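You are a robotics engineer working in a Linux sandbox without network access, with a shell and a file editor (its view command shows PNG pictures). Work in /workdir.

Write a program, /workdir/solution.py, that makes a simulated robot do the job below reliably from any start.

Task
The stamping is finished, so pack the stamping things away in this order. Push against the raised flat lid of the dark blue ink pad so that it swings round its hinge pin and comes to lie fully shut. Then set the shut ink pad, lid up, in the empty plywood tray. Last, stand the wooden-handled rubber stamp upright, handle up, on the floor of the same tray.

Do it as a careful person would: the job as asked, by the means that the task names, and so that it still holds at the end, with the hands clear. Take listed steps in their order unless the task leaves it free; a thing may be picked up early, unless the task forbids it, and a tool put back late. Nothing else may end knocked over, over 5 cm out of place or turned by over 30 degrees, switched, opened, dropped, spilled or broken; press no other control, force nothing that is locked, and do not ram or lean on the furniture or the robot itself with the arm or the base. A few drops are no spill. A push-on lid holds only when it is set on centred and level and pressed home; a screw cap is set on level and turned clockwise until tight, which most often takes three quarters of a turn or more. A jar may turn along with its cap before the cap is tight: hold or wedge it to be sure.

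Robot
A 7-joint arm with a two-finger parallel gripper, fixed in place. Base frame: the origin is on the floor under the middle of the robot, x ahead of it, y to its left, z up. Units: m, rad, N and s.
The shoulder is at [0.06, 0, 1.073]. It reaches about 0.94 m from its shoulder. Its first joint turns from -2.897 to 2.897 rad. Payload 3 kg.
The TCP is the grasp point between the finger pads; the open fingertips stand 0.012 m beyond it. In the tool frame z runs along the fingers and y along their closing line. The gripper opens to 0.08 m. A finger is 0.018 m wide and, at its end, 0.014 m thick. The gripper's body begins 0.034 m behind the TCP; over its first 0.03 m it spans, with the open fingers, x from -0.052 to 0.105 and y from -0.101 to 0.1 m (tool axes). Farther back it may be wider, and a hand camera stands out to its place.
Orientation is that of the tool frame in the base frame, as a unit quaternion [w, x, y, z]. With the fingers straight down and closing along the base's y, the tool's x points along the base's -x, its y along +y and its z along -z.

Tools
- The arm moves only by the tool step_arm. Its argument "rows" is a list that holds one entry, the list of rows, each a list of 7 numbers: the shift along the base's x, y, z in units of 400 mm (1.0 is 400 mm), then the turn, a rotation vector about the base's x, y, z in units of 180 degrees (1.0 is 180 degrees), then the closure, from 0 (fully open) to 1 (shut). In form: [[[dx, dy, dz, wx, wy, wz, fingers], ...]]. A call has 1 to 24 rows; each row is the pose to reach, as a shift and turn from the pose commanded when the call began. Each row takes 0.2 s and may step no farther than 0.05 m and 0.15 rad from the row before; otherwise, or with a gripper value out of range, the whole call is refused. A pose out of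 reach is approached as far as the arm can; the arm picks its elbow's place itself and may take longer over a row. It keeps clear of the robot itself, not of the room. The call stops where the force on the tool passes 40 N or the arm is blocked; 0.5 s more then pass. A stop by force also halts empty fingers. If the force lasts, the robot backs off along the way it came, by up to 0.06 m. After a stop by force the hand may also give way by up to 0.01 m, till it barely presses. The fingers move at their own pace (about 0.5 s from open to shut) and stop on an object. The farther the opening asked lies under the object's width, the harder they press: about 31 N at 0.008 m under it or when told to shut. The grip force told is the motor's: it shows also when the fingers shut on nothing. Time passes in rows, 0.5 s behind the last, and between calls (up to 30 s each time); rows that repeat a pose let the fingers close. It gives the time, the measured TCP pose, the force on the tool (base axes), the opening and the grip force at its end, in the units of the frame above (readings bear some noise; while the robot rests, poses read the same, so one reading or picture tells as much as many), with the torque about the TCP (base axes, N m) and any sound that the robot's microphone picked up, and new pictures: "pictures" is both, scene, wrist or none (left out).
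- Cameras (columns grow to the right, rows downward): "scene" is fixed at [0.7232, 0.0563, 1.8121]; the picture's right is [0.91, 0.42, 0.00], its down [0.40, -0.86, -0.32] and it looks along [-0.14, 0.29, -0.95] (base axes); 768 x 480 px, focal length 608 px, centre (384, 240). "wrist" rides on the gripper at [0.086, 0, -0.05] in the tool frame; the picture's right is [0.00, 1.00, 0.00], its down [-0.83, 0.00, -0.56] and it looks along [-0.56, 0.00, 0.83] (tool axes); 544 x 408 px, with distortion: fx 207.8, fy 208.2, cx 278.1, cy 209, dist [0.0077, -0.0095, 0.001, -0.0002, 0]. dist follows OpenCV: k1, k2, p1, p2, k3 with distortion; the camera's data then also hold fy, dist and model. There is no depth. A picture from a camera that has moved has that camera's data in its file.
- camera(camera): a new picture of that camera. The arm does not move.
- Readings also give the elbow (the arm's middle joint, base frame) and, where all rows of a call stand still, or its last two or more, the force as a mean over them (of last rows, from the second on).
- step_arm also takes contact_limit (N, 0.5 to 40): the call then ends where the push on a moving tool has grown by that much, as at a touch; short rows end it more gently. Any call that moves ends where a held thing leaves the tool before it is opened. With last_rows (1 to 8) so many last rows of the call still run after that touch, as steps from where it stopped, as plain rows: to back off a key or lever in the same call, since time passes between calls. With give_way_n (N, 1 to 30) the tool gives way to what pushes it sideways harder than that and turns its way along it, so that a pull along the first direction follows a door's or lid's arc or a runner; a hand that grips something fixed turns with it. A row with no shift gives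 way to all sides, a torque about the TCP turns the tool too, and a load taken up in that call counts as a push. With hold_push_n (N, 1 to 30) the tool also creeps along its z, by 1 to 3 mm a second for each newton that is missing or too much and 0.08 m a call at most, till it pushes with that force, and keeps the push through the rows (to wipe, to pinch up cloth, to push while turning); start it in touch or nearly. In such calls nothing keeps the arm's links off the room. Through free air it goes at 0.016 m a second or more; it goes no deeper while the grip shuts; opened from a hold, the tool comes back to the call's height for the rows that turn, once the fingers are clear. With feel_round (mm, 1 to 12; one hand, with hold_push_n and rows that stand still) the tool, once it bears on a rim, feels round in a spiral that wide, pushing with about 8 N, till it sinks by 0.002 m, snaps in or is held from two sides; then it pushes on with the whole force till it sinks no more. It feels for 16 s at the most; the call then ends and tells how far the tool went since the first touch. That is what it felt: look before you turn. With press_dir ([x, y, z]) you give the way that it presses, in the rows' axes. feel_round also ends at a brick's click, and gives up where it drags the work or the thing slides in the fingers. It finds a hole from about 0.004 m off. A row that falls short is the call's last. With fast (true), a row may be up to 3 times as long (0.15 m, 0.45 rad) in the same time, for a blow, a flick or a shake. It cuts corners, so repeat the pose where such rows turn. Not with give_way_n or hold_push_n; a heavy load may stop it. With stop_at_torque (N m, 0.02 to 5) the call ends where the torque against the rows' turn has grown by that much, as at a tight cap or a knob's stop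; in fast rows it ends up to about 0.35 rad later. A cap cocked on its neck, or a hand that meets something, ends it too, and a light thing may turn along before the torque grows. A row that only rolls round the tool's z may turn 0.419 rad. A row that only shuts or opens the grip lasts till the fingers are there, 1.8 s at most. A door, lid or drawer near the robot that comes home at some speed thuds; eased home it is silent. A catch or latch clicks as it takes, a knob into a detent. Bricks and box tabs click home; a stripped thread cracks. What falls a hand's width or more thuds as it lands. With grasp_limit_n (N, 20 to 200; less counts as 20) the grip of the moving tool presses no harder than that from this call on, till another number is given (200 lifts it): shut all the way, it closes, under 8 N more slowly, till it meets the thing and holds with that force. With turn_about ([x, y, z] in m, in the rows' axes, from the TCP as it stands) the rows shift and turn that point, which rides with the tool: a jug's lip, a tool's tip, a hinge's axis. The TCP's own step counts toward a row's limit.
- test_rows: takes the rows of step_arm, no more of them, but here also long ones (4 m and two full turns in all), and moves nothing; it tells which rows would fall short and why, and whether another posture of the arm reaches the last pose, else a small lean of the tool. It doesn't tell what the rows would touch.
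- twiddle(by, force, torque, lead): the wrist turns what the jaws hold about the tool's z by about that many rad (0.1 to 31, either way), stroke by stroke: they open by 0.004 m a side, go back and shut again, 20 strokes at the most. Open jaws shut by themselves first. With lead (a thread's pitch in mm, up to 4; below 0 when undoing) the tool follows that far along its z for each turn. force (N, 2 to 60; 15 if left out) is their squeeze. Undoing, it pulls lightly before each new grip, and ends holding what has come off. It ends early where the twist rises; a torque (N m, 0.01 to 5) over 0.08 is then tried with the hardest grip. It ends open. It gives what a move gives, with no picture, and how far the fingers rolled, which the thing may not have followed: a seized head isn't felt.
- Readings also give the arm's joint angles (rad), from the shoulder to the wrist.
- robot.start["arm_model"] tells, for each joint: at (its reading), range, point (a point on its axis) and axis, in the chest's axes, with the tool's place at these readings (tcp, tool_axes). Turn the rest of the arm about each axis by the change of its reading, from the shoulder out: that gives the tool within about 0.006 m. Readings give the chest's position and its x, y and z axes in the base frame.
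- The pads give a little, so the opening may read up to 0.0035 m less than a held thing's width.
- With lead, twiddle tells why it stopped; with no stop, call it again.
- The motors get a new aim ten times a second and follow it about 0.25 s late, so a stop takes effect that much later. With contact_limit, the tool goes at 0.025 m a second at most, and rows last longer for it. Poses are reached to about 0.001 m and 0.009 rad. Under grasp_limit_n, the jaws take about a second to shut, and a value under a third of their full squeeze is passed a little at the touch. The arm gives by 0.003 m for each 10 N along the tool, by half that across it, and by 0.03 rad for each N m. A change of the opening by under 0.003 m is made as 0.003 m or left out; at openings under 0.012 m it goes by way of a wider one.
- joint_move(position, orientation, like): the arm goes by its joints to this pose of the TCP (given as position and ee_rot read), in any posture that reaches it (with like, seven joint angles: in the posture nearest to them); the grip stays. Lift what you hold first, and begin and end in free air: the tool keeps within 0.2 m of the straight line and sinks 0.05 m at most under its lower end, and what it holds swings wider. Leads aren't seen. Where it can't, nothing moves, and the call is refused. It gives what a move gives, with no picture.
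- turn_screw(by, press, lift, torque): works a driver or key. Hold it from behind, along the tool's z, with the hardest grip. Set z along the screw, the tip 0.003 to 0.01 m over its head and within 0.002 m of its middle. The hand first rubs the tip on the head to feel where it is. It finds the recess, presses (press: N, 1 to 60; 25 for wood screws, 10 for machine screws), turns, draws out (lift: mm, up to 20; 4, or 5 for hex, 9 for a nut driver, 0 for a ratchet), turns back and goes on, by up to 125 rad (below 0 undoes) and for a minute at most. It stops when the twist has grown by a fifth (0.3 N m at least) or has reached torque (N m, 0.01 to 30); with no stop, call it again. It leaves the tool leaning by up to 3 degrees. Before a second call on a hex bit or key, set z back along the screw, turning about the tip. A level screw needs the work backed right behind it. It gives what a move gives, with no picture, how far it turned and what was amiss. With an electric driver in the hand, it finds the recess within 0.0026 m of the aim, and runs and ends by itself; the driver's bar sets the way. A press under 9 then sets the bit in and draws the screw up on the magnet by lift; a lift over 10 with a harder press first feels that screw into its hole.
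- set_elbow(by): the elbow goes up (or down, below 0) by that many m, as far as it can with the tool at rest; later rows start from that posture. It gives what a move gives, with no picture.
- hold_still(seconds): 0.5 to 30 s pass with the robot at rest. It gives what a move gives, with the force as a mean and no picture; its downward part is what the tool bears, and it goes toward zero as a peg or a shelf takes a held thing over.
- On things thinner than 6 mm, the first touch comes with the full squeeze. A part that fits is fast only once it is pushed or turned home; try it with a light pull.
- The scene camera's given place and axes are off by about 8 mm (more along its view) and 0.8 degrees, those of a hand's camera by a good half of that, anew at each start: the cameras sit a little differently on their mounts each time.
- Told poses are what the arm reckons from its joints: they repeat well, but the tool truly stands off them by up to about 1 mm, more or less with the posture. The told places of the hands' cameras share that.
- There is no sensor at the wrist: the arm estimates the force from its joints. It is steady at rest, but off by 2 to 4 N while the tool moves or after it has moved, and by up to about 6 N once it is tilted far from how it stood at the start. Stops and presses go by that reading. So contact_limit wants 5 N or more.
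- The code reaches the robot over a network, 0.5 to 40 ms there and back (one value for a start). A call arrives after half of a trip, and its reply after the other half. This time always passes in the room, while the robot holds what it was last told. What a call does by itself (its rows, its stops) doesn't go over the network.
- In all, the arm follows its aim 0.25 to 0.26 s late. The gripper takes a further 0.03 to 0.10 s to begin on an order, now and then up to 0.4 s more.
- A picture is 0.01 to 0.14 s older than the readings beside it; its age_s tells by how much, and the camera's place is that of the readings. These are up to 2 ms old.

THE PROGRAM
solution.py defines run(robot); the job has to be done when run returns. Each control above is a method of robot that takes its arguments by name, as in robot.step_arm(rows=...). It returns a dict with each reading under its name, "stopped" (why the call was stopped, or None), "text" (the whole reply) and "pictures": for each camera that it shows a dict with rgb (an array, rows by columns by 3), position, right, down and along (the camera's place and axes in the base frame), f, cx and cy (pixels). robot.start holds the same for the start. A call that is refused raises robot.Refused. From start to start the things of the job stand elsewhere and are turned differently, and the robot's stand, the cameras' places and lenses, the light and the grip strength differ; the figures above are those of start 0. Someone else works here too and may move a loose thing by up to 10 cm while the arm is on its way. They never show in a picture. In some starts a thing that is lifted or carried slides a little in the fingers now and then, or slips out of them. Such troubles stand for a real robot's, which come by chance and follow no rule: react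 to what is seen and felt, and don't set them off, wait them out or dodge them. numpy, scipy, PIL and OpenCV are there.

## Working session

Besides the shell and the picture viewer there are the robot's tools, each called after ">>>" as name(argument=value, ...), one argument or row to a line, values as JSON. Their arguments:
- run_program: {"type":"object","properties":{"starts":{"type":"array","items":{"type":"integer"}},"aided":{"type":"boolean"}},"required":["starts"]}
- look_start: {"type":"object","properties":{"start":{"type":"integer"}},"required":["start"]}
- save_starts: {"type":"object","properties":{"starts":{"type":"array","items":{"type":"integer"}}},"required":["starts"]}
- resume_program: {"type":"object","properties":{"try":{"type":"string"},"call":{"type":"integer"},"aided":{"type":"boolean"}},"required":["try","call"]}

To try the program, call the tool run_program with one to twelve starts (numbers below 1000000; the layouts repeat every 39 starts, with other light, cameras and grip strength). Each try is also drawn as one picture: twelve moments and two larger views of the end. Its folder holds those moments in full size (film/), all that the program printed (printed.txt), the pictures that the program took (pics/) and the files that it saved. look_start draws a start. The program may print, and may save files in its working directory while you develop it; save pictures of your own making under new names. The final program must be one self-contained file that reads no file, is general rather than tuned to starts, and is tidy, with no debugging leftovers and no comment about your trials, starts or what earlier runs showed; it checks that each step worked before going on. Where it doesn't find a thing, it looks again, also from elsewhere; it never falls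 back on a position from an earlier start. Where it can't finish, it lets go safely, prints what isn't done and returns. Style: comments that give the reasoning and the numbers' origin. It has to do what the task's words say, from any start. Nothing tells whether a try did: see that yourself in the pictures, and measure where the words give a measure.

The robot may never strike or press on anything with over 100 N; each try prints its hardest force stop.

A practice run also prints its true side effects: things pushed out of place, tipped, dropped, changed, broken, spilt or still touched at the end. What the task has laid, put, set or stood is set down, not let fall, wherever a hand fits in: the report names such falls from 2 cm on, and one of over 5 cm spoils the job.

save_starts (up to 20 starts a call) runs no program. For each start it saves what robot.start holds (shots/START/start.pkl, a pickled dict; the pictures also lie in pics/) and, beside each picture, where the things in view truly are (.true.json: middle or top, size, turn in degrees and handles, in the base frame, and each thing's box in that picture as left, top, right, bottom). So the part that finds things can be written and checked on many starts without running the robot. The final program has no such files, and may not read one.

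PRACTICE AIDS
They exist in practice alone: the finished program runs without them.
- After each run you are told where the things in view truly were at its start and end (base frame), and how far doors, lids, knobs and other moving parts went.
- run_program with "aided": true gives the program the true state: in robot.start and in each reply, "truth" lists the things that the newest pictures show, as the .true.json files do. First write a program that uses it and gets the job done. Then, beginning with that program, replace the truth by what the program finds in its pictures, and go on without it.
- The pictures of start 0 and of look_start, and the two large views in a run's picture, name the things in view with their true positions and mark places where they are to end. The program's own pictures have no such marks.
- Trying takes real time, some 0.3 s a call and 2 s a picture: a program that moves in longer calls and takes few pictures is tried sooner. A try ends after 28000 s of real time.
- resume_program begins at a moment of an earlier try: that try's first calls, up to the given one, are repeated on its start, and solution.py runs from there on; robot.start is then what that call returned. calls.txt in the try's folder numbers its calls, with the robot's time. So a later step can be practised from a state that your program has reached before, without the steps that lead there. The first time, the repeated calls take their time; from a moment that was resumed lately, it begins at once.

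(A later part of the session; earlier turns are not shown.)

>>> run_program(
  starts=[1001,1004,1007,1010,1013,1016,1019,1022,1025,1028],
)

```text
start 1001: the program ran to its end; ended at 136 s after 85 calls; force stops 0; side effects: none; picture: runs/016_start1001/film.png
truly, at the start (base frame, m): lid of the ink pad middle [0.681, -0.588, 0.806], turned to 105.0 degrees (shut 0.0, open 180.0); ink pad middle [0.643, -0.619, 0.767], turned -50.0 degrees; plywood tray top [0.585, 0.037, 0.765], turned 87.0 degrees; rubber stamp middle [0.571, -0.238, 0.795], turned -161.0 degrees; plywood tray middle [0.585, 0.037, 0.771], turned 87.0 degrees; padauk pipe bowl middle [0.863, -0.017, 0.776], turned -175.0 degrees
truly, at the end (base frame, m): lid of the ink pad middle [0.585, -0.001, 0.781], turned to -0.0 degrees (shut 0.0, open 180.0); ink pad middle [0.584, -0.001, 0.772], turned 87.0 degrees; plywood tray top [0.585, 0.037, 0.765], turned 87.0 degrees; rubber stamp middle [0.59, 0.096, 0.8], turned 178.0 degrees; plywood tray middle [0.585, 0.037, 0.771], turned 87.0 degrees; padauk pipe bowl middle [0.863, -0.017, 0.776], turned -175.0 degrees; oblong dish middle [0.878, -0.045, 0.769], turned -88.0 degrees; pat of beeswax middle [0.869, -0.127, 0.769], turned -125.0 degrees; padauk pipe stem middle [0.901, -0.079, 0.776], turned 86.0 degrees; rubber ring middle [0.88, 0.17, 0.785]; bloodwood pipe stem middle [0.879, 0.187, 0.794], turned -27.0 degrees; paper towel middle [0.915, -0.015, 0.76], its own corners [[0.775, 0.235, 0.761], [0.775, -0.265, 0.762], [1.055, -0.265, 0.763], [1.055, 0.235, 0.76]], 100% lying open; blue polishing cloth middle [0.93, -0.021, 0.773], its own corners [[0.899, -0.001, 0.767], [0.91, -0.049, 0.77],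 [0.956, -0.039, 0.765], [0.949, 0.009, 0.768]], 94% lying open; bloodwood pipe bowl middle [0.879, 0.187, 0.778], turned -27.0 degrees; rubber ring middle [0.94, 0.147, 0.785]; walnut pipe stem middle [0.941, 0.163, 0.795], turned -35.0 degrees
truly, parts that move: lid of the ink pad turns from 0 (shut) to 180 (open) degrees: 105 at the start, -0 to 105 on the way, -0 at the end; switch of the buffer turns from -12 (shut) to 12 (open) degrees: -12 at the start, -12 to -12 on the way, -12 at the end; left eye shield of the buffer turns from 0 (shut) to 95 (open) degrees: -0 at the start, -0 to -0 on the way, -0 at the end; wheels of the buffer turns from 0 (shut) to 360 (open) degrees: 0 at the start, 0 to 0 on the way, 0 at the end; right eye shield of the buffer turns from 0 (shut) to 95 (open) degrees: -0 at the start, -0 to -0 on the way, -0 at the end
Packed away.

start 1004: the program ran to its end; ended at 119 s after 80 calls; force stops 0; side effects: none; picture: runs/016_start1004/film.png
truly, at the start (base frame, m): lid of the ink pad middle [0.364, 0.776, 0.806], turned to 105.0 degrees (shut 0.0, open 180.0); ink pad middle [0.382, 0.731, 0.767], turned 22.0 degrees; plywood tray top [0.073, 0.66, 0.765], turned 33.0 degrees; rubber stamp middle [0.265, 0.72, 0.795], turned -86.0 degrees; plywood tray middle [0.073, 0.66, 0.771], turned 33.0 degrees
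truly, at the end (base frame, m): lid of the ink pad middle [0.044, 0.64, 0.781], turned to -0.0 degrees (shut 0.0, open 180.0); ink pad middle [0.044, 0.64, 0.772], turned 33.0 degrees; plywood tray top [0.073, 0.66, 0.765], turned 33.0 degrees; rubber stamp middle [0.131, 0.69, 0.8], turned -57.0 degrees; plywood tray middle [0.073, 0.66, 0.771], turned 33.0 degrees; padauk pipe bowl middle [-0.033, 0.863, 0.776], turned -85.0 degrees; pat of beeswax middle [0.077, 0.869, 0.769], turned -35.0 degrees; oblong dish middle [-0.005, 0.878, 0.769], turned 2.0 degrees; padauk pipe stem middle [0.028, 0.901, 0.776], turned 176.0 degrees; paper towel middle [-0.035, 0.915, 0.76], its own corners [[-0.285, 0.775, 0.761], [0.215, 0.775, 0.762], [0.215, 1.055, 0.763], [-0.285, 1.055, 0.76]], 100% lying open; blue polishing cloth middle [-0.03, 0.93, 0.773], its own corners [[-0.049, 0.899, 0.767], [-0.002, 0.91, 0.77], [-0.011, 0.956, 0.765], [-0.059, 0.949, 0.768]], 94% lying open; rubber ring middle [0.014, 0.959, 0.762]; rubber ring middle [0.029, 0.982, 0.762]; lid middle [0.275, 0.935, 0.78], turned 12.0 degrees; tin of paste wax middle [0.275, 0.935, 0.77], turned 12.0 degrees
truly, parts that move: lid of the ink pad turns from 0 (shut) to 180 (open) degrees: 105 at the start, -0 to 105 on the way, -0 at the end; wheels of the buffer turns from 0 (shut) to 360 (open) degrees: 0 at the start, 0 to 0 on the way, 0 at the end; switch of the buffer turns from -12 (shut) to 12 (open) degrees: -12 at the start, -12 to -12 on the way, -12 at the end
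Packed away.

start 1007: the program ran to its end; ended at 116 s after 75 calls; force stops 0; side effects: none; picture: runs/016_start1007/film.png
truly, at the start (base frame, m): lid of the ink pad middle [0.69, 0.319, 0.806], turned to 105.0 degrees (shut 0.0, open 180.0); ink pad middle [0.643, 0.331, 0.767], turned -104.0 degrees; plywood tray top [0.267, 0.674, 0.765], turned 134.0 degrees; rubber stamp middle [0.463, 0.585, 0.795], turned 132.0 degrees; plywood tray middle [0.267, 0.674, 0.771], turned 134.0 degrees
truly, at the end (base frame, m): lid of the ink pad middle [0.294, 0.649, 0.781], turned to -0.0 degrees (shut 0.0, open 180.0); ink pad middle [0.294, 0.649, 0.772], turned -46.0 degrees; plywood tray top [0.267, 0.674, 0.765], turned 134.0 degrees; rubber stamp middle [0.228, 0.719, 0.8], turned -137.0 degrees; plywood tray middle [0.267, 0.674, 0.771], turned 134.0 degrees; padauk pipe bowl middle [0.339, 0.952, 0.776], turned -130.0 degrees; oblong dish middle [0.37, 0.943, 0.769], turned -43.0 degrees; paper towel middle [0.375, 0.99, 0.76], its own corners [[0.099, 1.068, 0.761], [0.453, 0.714, 0.762], [0.65, 0.912, 0.763], [0.297, 1.266, 0.76]], 100% lying open
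truly, parts that move: lid of the ink pad turns from 0 (shut) to 180 (open) degrees: 105 at the start, -0 to 105 on the way, -0 at the end; switch of the buffer turns from -12 (shut) to 12 (open) degrees: -12 at the start, -12 to -12 on the way, -12 at the end; right eye shield of the buffer turns from 0 (shut) to 95 (open) degrees: -0 at the start, -0 to -0 on the way, -0 at the end; wheels of the buffer turns from 0 (shut) to 360 (open) degrees: 0 at the start, 0 to 0 on the way, 0 at the end
Packed away.

start 1010: the program ran to its end; ended at 247 s after 153 calls; force stops 0; side effects: none; picture: runs/016_start1010/film.png
truly, at the start (base frame, m): lid of the ink pad middle [0.842, 0.094, 0.806], turned to 105.0 degrees (shut 0.0, open 180.0); ink pad middle [0.795, 0.104, 0.767], turned -103.0 degrees; plywood tray top [0.317, 0.591, 0.765], turned 176.0 degrees; rubber stamp middle [0.686, 0.148, 0.795], turned -179.0 degrees
truly, at the end (base frame, m): lid of the ink pad middle [0.282, 0.596, 0.781], turned to -0.0 degrees (shut 0.0, open 180.0); ink pad middle [0.282, 0.596, 0.772], turned -4.0 degrees; plywood tray top [0.317, 0.591, 0.765], turned 176.0 degrees; rubber stamp middle [0.381, 0.583, 0.8], turned -94.0 degrees; plywood tray middle [0.317, 0.591, 0.771], turned 176.0 degrees; bloodwood pipe stem middle [0.489, 0.754, 0.794], turned 18.0 degrees; rubber ring middle [0.502, 0.743, 0.785]; bloodwood pipe bowl middle [0.489, 0.754, 0.778], turned 18.0 degrees; padauk pipe bowl middle [0.622, 0.598, 0.776], turned -130.0 degrees; walnut pipe stem middle [0.55, 0.781, 0.795], turned 10.0 degrees; rubber ring middle [0.56, 0.769, 0.785]; walnut pipe bowl middle [0.55, 0.781, 0.779], turned 10.0 degrees; oblong dish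 middle [0.653, 0.589, 0.769], turned -43.0 degrees; maple pipe stem middle [0.595, 0.8, 0.794], turned 17.0 degrees; paper towel middle [0.658, 0.636, 0.76], its own corners [[0.382, 0.714, 0.761], [0.735, 0.361, 0.762], [0.933, 0.559, 0.763], [0.58, 0.912, 0.76]], 100% lying open; order list middle [0.521, 0.83, 0.761], its own corners [[0.348, 0.797, 0.76], [0.511, 0.654, 0.761], [0.695, 0.864, 0.76], [0.532, 1.006, 0.76]], 100% lying open
truly, parts that move: lid of the ink pad turns from 0 (shut) to 180 (open) degrees: 105 at the start, -0 to 105 on the way, -0 at the end; switch of the buffer turns from -12 (shut) to 12 (open) degrees: -12 at the start, -12 to -12 on the way, -12 at the end; wheels of the buffer turns from 0 (shut) to 360 (open) degrees: 0 at the start, 0 to 0 on the way, 0 at the end
Trouble: the lid has come ajar in the fingers.
Trouble: the stamp slipped out of the fingers.
Packed away.

start 1013: the program ran to its end; ended at 129 s after 80 calls; force stops 0; side effects: none; picture: runs/016_start1013/film.png
truly, at the start (base frame, m): lid of the ink pad middle [0.765, 0.195, 0.806], turned to 105.0 degrees (shut 0.0, open 180.0); ink pad middle [0.718, 0.205, 0.767], turned -103.0 degrees; plywood tray top [0.165, 0.622, 0.765], turned 54.0 degrees; rubber stamp middle [0.529, 0.345, 0.795], turned -124.0 degrees; plywood tray middle [0.165, 0.622, 0.771], turned 54.0 degrees; padauk pipe bowl middle [0.48, 0.669, 0.776], turned -130.0 degrees; oblong dish middle [0.511, 0.66, 0.769], turned -43.0 degrees; bloodwood pipe stem middle [0.348, 0.825, 0.794], turned 18.0 degrees; rubber ring middle [0.36, 0.814, 0.785]; bloodwood pipe bowl middle [0.348, 0.825, 0.778], turned 18.0 degrees; pat of beeswax middle [0.563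, 0.595, 0.769], turned -80.0 degrees; padauk pipe stem middle [0.552, 0.653, 0.776], turned 131.0 degrees
truly, at the end (base frame, m): lid of the ink pad middle [0.144, 0.594, 0.781], turned to -0.0 degrees (shut 0.0, open 180.0); ink pad middle [0.144, 0.594, 0.772], turned -126.0 degrees; plywood tray top [0.165, 0.622, 0.765], turned 54.0 degrees; rubber stamp middle [0.203, 0.668, 0.8], turned -36.0 degrees; plywood tray middle [0.165, 0.622, 0.771], turned 54.0 degrees; bloodwood pipe stem middle [0.348, 0.825, 0.794], turned 18.0 degrees; bloodwood pipe bowl middle [0.348, 0.825, 0.778], turned 18.0 degrees; padauk pipe bowl middle [0.48, 0.669, 0.776], turned -130.0 degrees; walnut pipe stem middle [0.409, 0.852, 0.795], turned 10.0 degrees; walnut pipe bowl middle [0.409, 0.852, 0.779], turned 10.0 degrees; oblong dish middle [0.511, 0.66, 0.769], turned -43.0 degrees
truly, parts that move: lid of the ink pad turns from 0 (shut) to 180 (open) degrees: 105 at the start, -0 to 105 on the way, -0 at the end; left eye shield of the buffer turns from 0 (shut) to 95 (open) degrees: -0 at the start, -0 to -0 on the way, -0 at the end; switch of the buffer turns from -12 (shut) to 12 (open) degrees: -12 at the start, -12 to -12 on the way, -12 at the end; wheels of the buffer turns from 0 (shut) to 360 (open) degrees: 0 at the start, 0 to 0 on the way, 0 at the end; right eye shield of the buffer turns from 0 (shut) to 95 (open) degrees: -0 at the start, -0 to -0 on the way, -0 at the end
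Packed away.

start 1016: the program ran to its end; ended at 300 s after 189 calls; force stops 0; side effects: none; picture: runs/016_start1016/film.png
truly, at the start (base frame, m): lid of the ink pad middle [0.492, 0.754, 0.806], turned to 105.0 degrees (shut 0.0, open 180.0); ink pad middle [0.514, 0.711, 0.767], turned 27.0 degrees; plywood tray top [0.068, 0.589, 0.765], turned 55.0 degrees; rubber stamp middle [0.411, 0.553, 0.795], turned 180.0 degrees; plywood tray middle [0.068, 0.589, 0.771], turned 55.0 degrees
truly, at the end (base frame, m): lid of the ink pad middle [0.046, 0.561, 0.781], turned to -0.0 degrees (shut 0.0, open 180.0); ink pad middle [0.046, 0.561, 0.772], turned 55.0 degrees; plywood tray top [0.068, 0.589, 0.765], turned 55.0 degrees; rubber stamp middle [0.107, 0.641, 0.8], turned -35.0 degrees; plywood tray middle [0.068, 0.589, 0.771], turned 55.0 degrees; padauk pipe bowl middle [-0.033, 0.863, 0.776], turned -85.0 degrees; pat of beeswax middle [0.077, 0.869, 0.769], turned -35.0 degrees; oblong dish middle [-0.005, 0.878, 0.769], turned 2.0 degrees; padauk pipe stem middle [0.028, 0.902, 0.776], turned 176.0 degrees; paper towel middle [-0.035, 0.915, 0.76], its own corners [[-0.285, 0.775, 0.761], [0.215, 0.775, 0.762], [0.215, 1.055, 0.763], [-0.285, 1.055, 0.76]], 100% lying open; blue polishing cloth middle [-0.03, 0.93, 0.773], its own corners [[-0.049, 0.899, 0.767], [-0.002, 0.91, 0.77], [-0.011, 0.956, 0.765], [-0.059, 0.949, 0.768]], 94% lying open
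truly, parts that move: lid of the ink pad turns from 0 (shut) to 180 (open) degrees: 105 at the start, -0 to 105 on the way, -0 at the end; switch of the buffer turns from -12 (shut) to 12 (open) degrees: -12 at the start, -12 to -12 on the way, -12 at the end; left eye shield of the buffer turns from 0 (shut) to 95 (open) degrees: -0 at the start, -0 to -0 on the way, -0 at the end; wheels of the buffer turns from 0 (shut) to 360 (open) degrees: 0 at the start, 0 to 0 on the way, 0 at the end; right eye shield of the buffer turns from 0 (shut) to 95 (open) degrees: -0 at the start, -0 to -0 on the way, -0 at the end
Trouble: the stamp slipped out of the fingers.
Trouble: something is no longer where it was.
Trouble: the stamp slipped out of the fingers.
Trouble: the stamp slipped out of the fingers.
Packed away.

start 1019: the program ran to its end; ended at 108 s after 74 calls; force stops 0; side effects: none; picture: runs/016_start1019/film.png
truly, at the start (base frame, m): lid of the ink pad middle [0.364, 0.534, 0.806], turned to 105.0 degrees (shut 0.0, open 180.0); ink pad middle [0.32, 0.554, 0.767], turned -115.0 degrees; plywood tray top [0.045, 0.651, 0.765], turned 135.0 degrees; rubber stamp middle [0.143, 0.738, 0.795], turned -32.0 degrees; plywood tray middle [0.045, 0.651, 0.771], turned 135.0 degrees; yellow rag middle [0.486, 0.647, 0.762], its own corners [[0.398, 0.636, 0.762], [0.495, 0.561, 0.761], [0.567, 0.659, 0.765], [0.47, 0.73, 0.763]], 95% lying open
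truly, at the end (base frame, m): lid of the ink pad middle [0.07, 0.628, 0.781], turned to -0.0 degrees (shut 0.0, open 180.0); ink pad middle [0.071, 0.628, 0.772], turned -45.0 degrees; plywood tray top [0.045, 0.651, 0.765], turned 135.0 degrees; rubber stamp middle [0.003, 0.696, 0.8], turned 46.0 degrees; plywood tray middle [0.045, 0.651, 0.771], turned 135.0 degrees; pat of beeswax middle [0.138, 0.949, 0.769], turned -80.0 degrees; lid middle [0.325, 0.856, 0.78], turned -33.0 degrees; tin of paste wax middle [0.325, 0.856, 0.77], turned -33.0 degrees; bar of buffing compound middle [0.396, 0.764, 0.771], turned -31.0 degrees; padauk pipe stem middle [0.127, 1.006, 0.776], turned 131.0 degrees
truly, parts that move: lid of the ink pad turns from 0 (shut) to 180 (open) degrees: 105 at the start, -0 to 105 on the way, -0 at the end; switch of the buffer turns from -12 (shut) to 12 (open) degrees: -12 at the start, -12 to -12 on the way, -12 at the end; left eye shield of the buffer turns from 0 (shut) to 95 (open) degrees: -0 at the start, -0 to -0 on the way, -0 at the end; wheels of the buffer turns from 0 (shut) to 360 (open) degrees: 0 at the start, 0 to 0 on the way, 0 at the end; right eye shield of the buffer turns from 0 (shut) to 95 (open) degrees: -0 at the start, -0 to -0 on the way, -0 at the end
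Packed away.

start 1022: the program ran to its end; ended at 134 s after 81 calls; force stops 0; side effects: none; picture: runs/016_start1022/film.png
truly, at the start (base frame, m): lid of the ink pad middle [0.887, 0.247, 0.806], turned to 105.0 degrees (shut 0.0, open 180.0); ink pad middle [0.909, 0.203, 0.767], turned 27.0 degrees; plywood tray top [0.44, 0.526, 0.765], turned -5.0 degrees; rubber stamp middle [0.624, 0.288, 0.795], turned 156.0 degrees
truly, at the end (base frame, m): lid of the ink pad middle [0.406, 0.531, 0.781], turned to -0.0 degrees (shut 0.0, open 180.0); ink pad middle [0.406, 0.531, 0.772], turned -5.0 degrees; plywood tray top [0.44, 0.526, 0.765], turned -5.0 degrees; rubber stamp middle [0.504, 0.518, 0.8], turned -95.0 degrees; plywood tray middle [0.44, 0.526, 0.771], turned -5.0 degrees; padauk pipe bowl middle [0.657, 0.634, 0.776], turned -130.0 degrees; bloodwood pipe stem middle [0.525, 0.79, 0.794], turned 18.0 degrees; rubber ring middle [0.537, 0.778, 0.785]; bloodwood pipe bowl middle [0.524, 0.789, 0.778], turned 18.0 degrees; oblong dish middle [0.688, 0.625, 0.769], turned -43.0 degrees; walnut pipe stem middle [0.585, 0.817, 0.795], turned 10.0 degrees; paper towel middle [0.693, 0.672, 0.76], its own corners [[0.417, 0.75, 0.761], [0.771, 0.396, 0.762], [0.968, 0.594, 0.763], [0.615, 0.948, 0.76]], 100% lying open; padauk pipe stem middle [0.728, 0.618, 0.776], turned 131.0 degrees; blue polishing cloth middle [0.707, 0.678, 0.773], its own corners [[0.671, 0.671, 0.767], [0.713, 0.645, 0.77], [0.738, 0.684, 0.765], [0.7, 0.713, 0.768]], 94% lying open; walnut pipe bowl middle [0.585, 0.817, 0.779], turned 10.0 degrees; pat of beeswax middle [0.739, 0.56, 0.769], turned -80.0 degrees
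truly, parts that move: lid of the ink pad turns from 0 (shut) to 180 (open) degrees: 105 at the start, -0 to 105 on the way, -0 at the end; switch of the buffer turns from -12 (shut) to 12 (open) degrees: -12 at the start, -12 to -12 on the way, -12 at the end; left eye shield of the buffer turns from 0 (shut) to 95 (open) degrees: -0 at the start, -0 to -0 on the way, -0 at the end; wheels of the buffer turns from 0 (shut) to 360 (open) degrees: 0 at the start, 0 to 0 on the way, 0 at the end; right eye shield of the buffer turns from 0 (shut) to 95 (open) degrees: -0 at the start, -0 to -0 on the way, -0 at the end
Packed away.

start 1025: the program ran to its end; ended at 131 s after 81 calls; force stops 0; side effects: none; picture: runs/016_start1025/film.png
truly, at the start (base frame, m): lid of the ink pad middle [0.785, 0.172, 0.806], turned to 105.0 degrees (shut 0.0, open 180.0); ink pad middle [0.79, 0.124, 0.767], turned 7.0 degrees; plywood tray top [0.334, 0.494, 0.765], turned 81.0 degrees; rubber stamp middle [0.6, 0.105, 0.795], turned -6.0 degrees; plywood tray middle [0.334, 0.494, 0.771], turned 81.0 degrees; padauk pipe bowl middle [0.586, 0.563, 0.776], turned -130.0 degrees; pat of beeswax middle [0.669, 0.489, 0.769], turned -80.0 degrees; oblong dish middle [0.617, 0.554, 0.769], turned -43.0 degrees; padauk pipe stem middle [0.657, 0.547, 0.776], turned 131.0 degrees; paper towel middle [0.622, 0.601, 0.76], its own corners [[0.346, 0.679, 0.761], [0.7, 0.326, 0.762], [0.898, 0.524, 0.763], [0.544, 0.877, 0.76]], 100% lying open
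truly, at the end (base frame, m): lid of the ink pad middle [0.327, 0.459, 0.781], turned to -0.0 degrees (shut 0.0, open 180.0); ink pad middle [0.327, 0.459, 0.772], turned 81.0 degrees; plywood tray top [0.334, 0.494, 0.765], turned 81.0 degrees; rubber stamp middle [0.348, 0.553, 0.8], turned -9.0 degrees; plywood tray middle [0.334, 0.494, 0.771], turned 81.0 degrees; bloodwood pipe stem middle [0.454, 0.719, 0.794], turned 18.0 degrees; padauk pipe bowl middle [0.586, 0.563, 0.776], turned -130.0 degrees; rubber ring middle [0.466, 0.708, 0.785]; bloodwood pipe bowl middle [0.454, 0.719, 0.778], turned 18.0 degrees; oblong dish middle [0.617, 0.554, 0.769], turned -43.0 degrees; walnut pipe stem middle [0.515, 0.746, 0.795], turned 10.0 degrees; rubber ring middle [0.525, 0.733, 0.785]; paper towel middle [0.622, 0.601, 0.76], its own corners [[0.346, 0.679, 0.761], [0.7, 0.326, 0.762], [0.898, 0.524, 0.763], [0.544, 0.877, 0.76]], 100% lying open; padauk pipe stem middle [0.657, 0.547, 0.776], turned 131.0 degrees; walnut pipe bowl middle [0.515, 0.746, 0.779], turned 10.0 degrees; blue polishing cloth middle [0.636, 0.608, 0.773], its own corners [[0.601, 0.6, 0.767], [0.642, 0.574, 0.77], [0.667, 0.613, 0.765], [0.629, 0.642, 0.768]], 94% lying open
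truly, parts that move: lid of the ink pad turns from 0 (shut) to 180 (open) degrees: 105 at the start, -0 to 105.1 on the way, -0 at the end; switch of the buffer turns from -12 (shut) to 12 (open) degrees: -12 at the start, -12 to -12 on the way, -12 at the end; wheels of the buffer turns from 0 (shut) to 360 (open) degrees: 0 at the start, 0 to 0 on the way, 0 at the end
Packed away.

start 1028: the program ran to its end; ended at 115 s after 76 calls; force stops 0; side effects: none; picture: runs/016_start1028/film.png
truly, at the start (base frame, m): lid of the ink pad middle [0.768, 0.134, 0.806], turned to 105.0 degrees (shut 0.0, open 180.0); ink pad middle [0.722, 0.148, 0.767], turned -106.0 degrees; plywood tray top [0.409, 0.469, 0.765], turned -72.0 degrees; rubber stamp middle [0.64, 0.288, 0.795], turned -149.0 degrees
truly, at the end (base frame, m): lid of the ink pad middle [0.421, 0.438, 0.781], turned to -0.0 degrees (shut 0.0, open 180.0); ink pad middle [0.421, 0.438, 0.772], turned -72.0 degrees; plywood tray top [0.409, 0.469, 0.765], turned -72.0 degrees; rubber stamp middle [0.393, 0.53, 0.8], turned -162.0 degrees; plywood tray middle [0.409, 0.469, 0.771], turned -72.0 degrees; padauk pipe bowl middle [0.622, 0.598, 0.776], turned -130.0 degrees; oblong dish middle [0.653, 0.589, 0.769], turned -43.0 degrees; rubber ring middle [0.502, 0.743, 0.785]; bloodwood pipe stem middle [0.489, 0.754, 0.794], turned 18.0 degrees; paper towel middle [0.658, 0.636, 0.76], its own corners [[0.382, 0.714, 0.761], [0.735, 0.361, 0.762], [0.933, 0.559, 0.763], [0.58, 0.912, 0.76]], 100% lying open; bloodwood pipe bowl middle [0.489, 0.754, 0.778], turned 18.0 degrees; blue polishing cloth middle [0.672, 0.643, 0.773], its own corners [[0.636, 0.635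, 0.767], [0.678, 0.609, 0.77], [0.703, 0.648, 0.765], [0.665, 0.678, 0.768]], 94% lying open; rubber ring middle [0.56, 0.769, 0.785]; walnut pipe stem middle [0.55, 0.781, 0.795], turned 10.0 degrees; walnut pipe bowl middle [0.55, 0.781, 0.779], turned 10.0 degrees
truly, parts that move: lid of the ink pad turns from 0 (shut) to 180 (open) degrees: 105 at the start, -0 to 105 on the way, -0 at the end; switch of the buffer turns from -12 (shut) to 12 (open) degrees: -12 at the start, -12 to -12 on the way, -12 at the end
Packed away.
```

```bash
cd /workdir; ls; ls runs | tail -15; wc -l solution.py; grep -n "open(\|truth\|pickle\|np.load\|imread" solution.py | head
```

```text
dev
m0.png
m1.png
m2.png
m3.png
m4.png
pics
runs
shots
solution.py
start0
tr.py
y.png
z.png
z2.png
015_start162
015_start164
015_start166
015_start168
015_start170
016_start1001
016_start1004
016_start1007
016_start1010
016_start1013
016_start1016
016_start1019
016_start1022
016_start1025
016_start1028
1753 solution.py
```

View /workdir/runs/016_start1016/film.png

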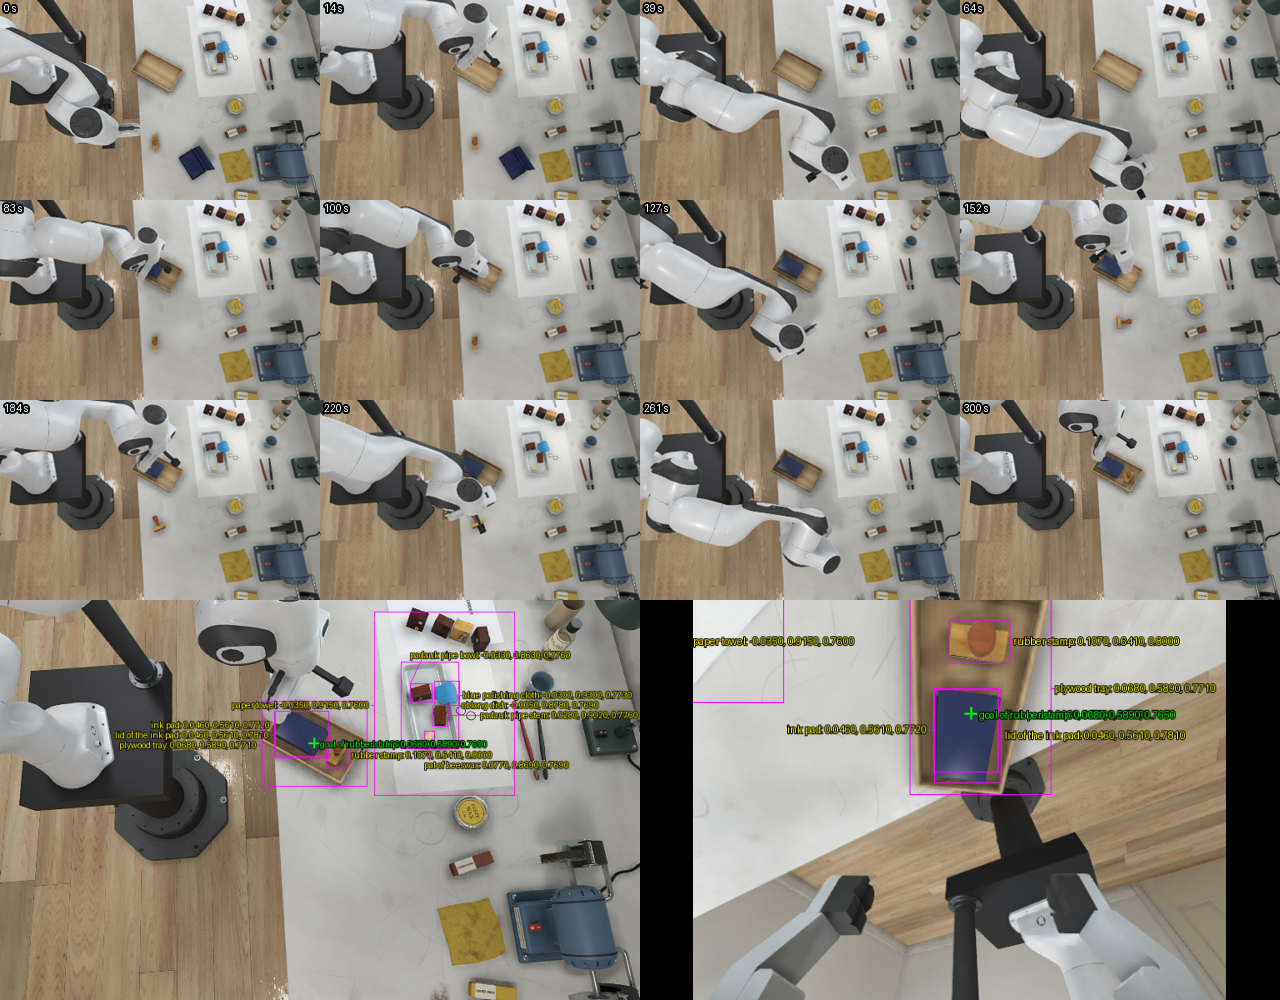

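```bash
cd /workdir; cat runs/016_start1016/printed.txt; echo ------; cat runs/016_start1010/printed.txt; md5sum solution.py; cp solution.py /tmp/final_016.py
```

```text
Trouble: the stamp slipped out of the fingers.
Trouble: something is no longer where it was.
Trouble: the stamp slipped out of the fingers.
Trouble: the stamp slipped out of the fingers.
Packed away.
------
Trouble: the lid has come ajar in the fingers.
Trouble: the stamp slipped out of the fingers.
Packed away.
7ba71b0260c31fc4a2e970bb6c52f226  solution.py
```

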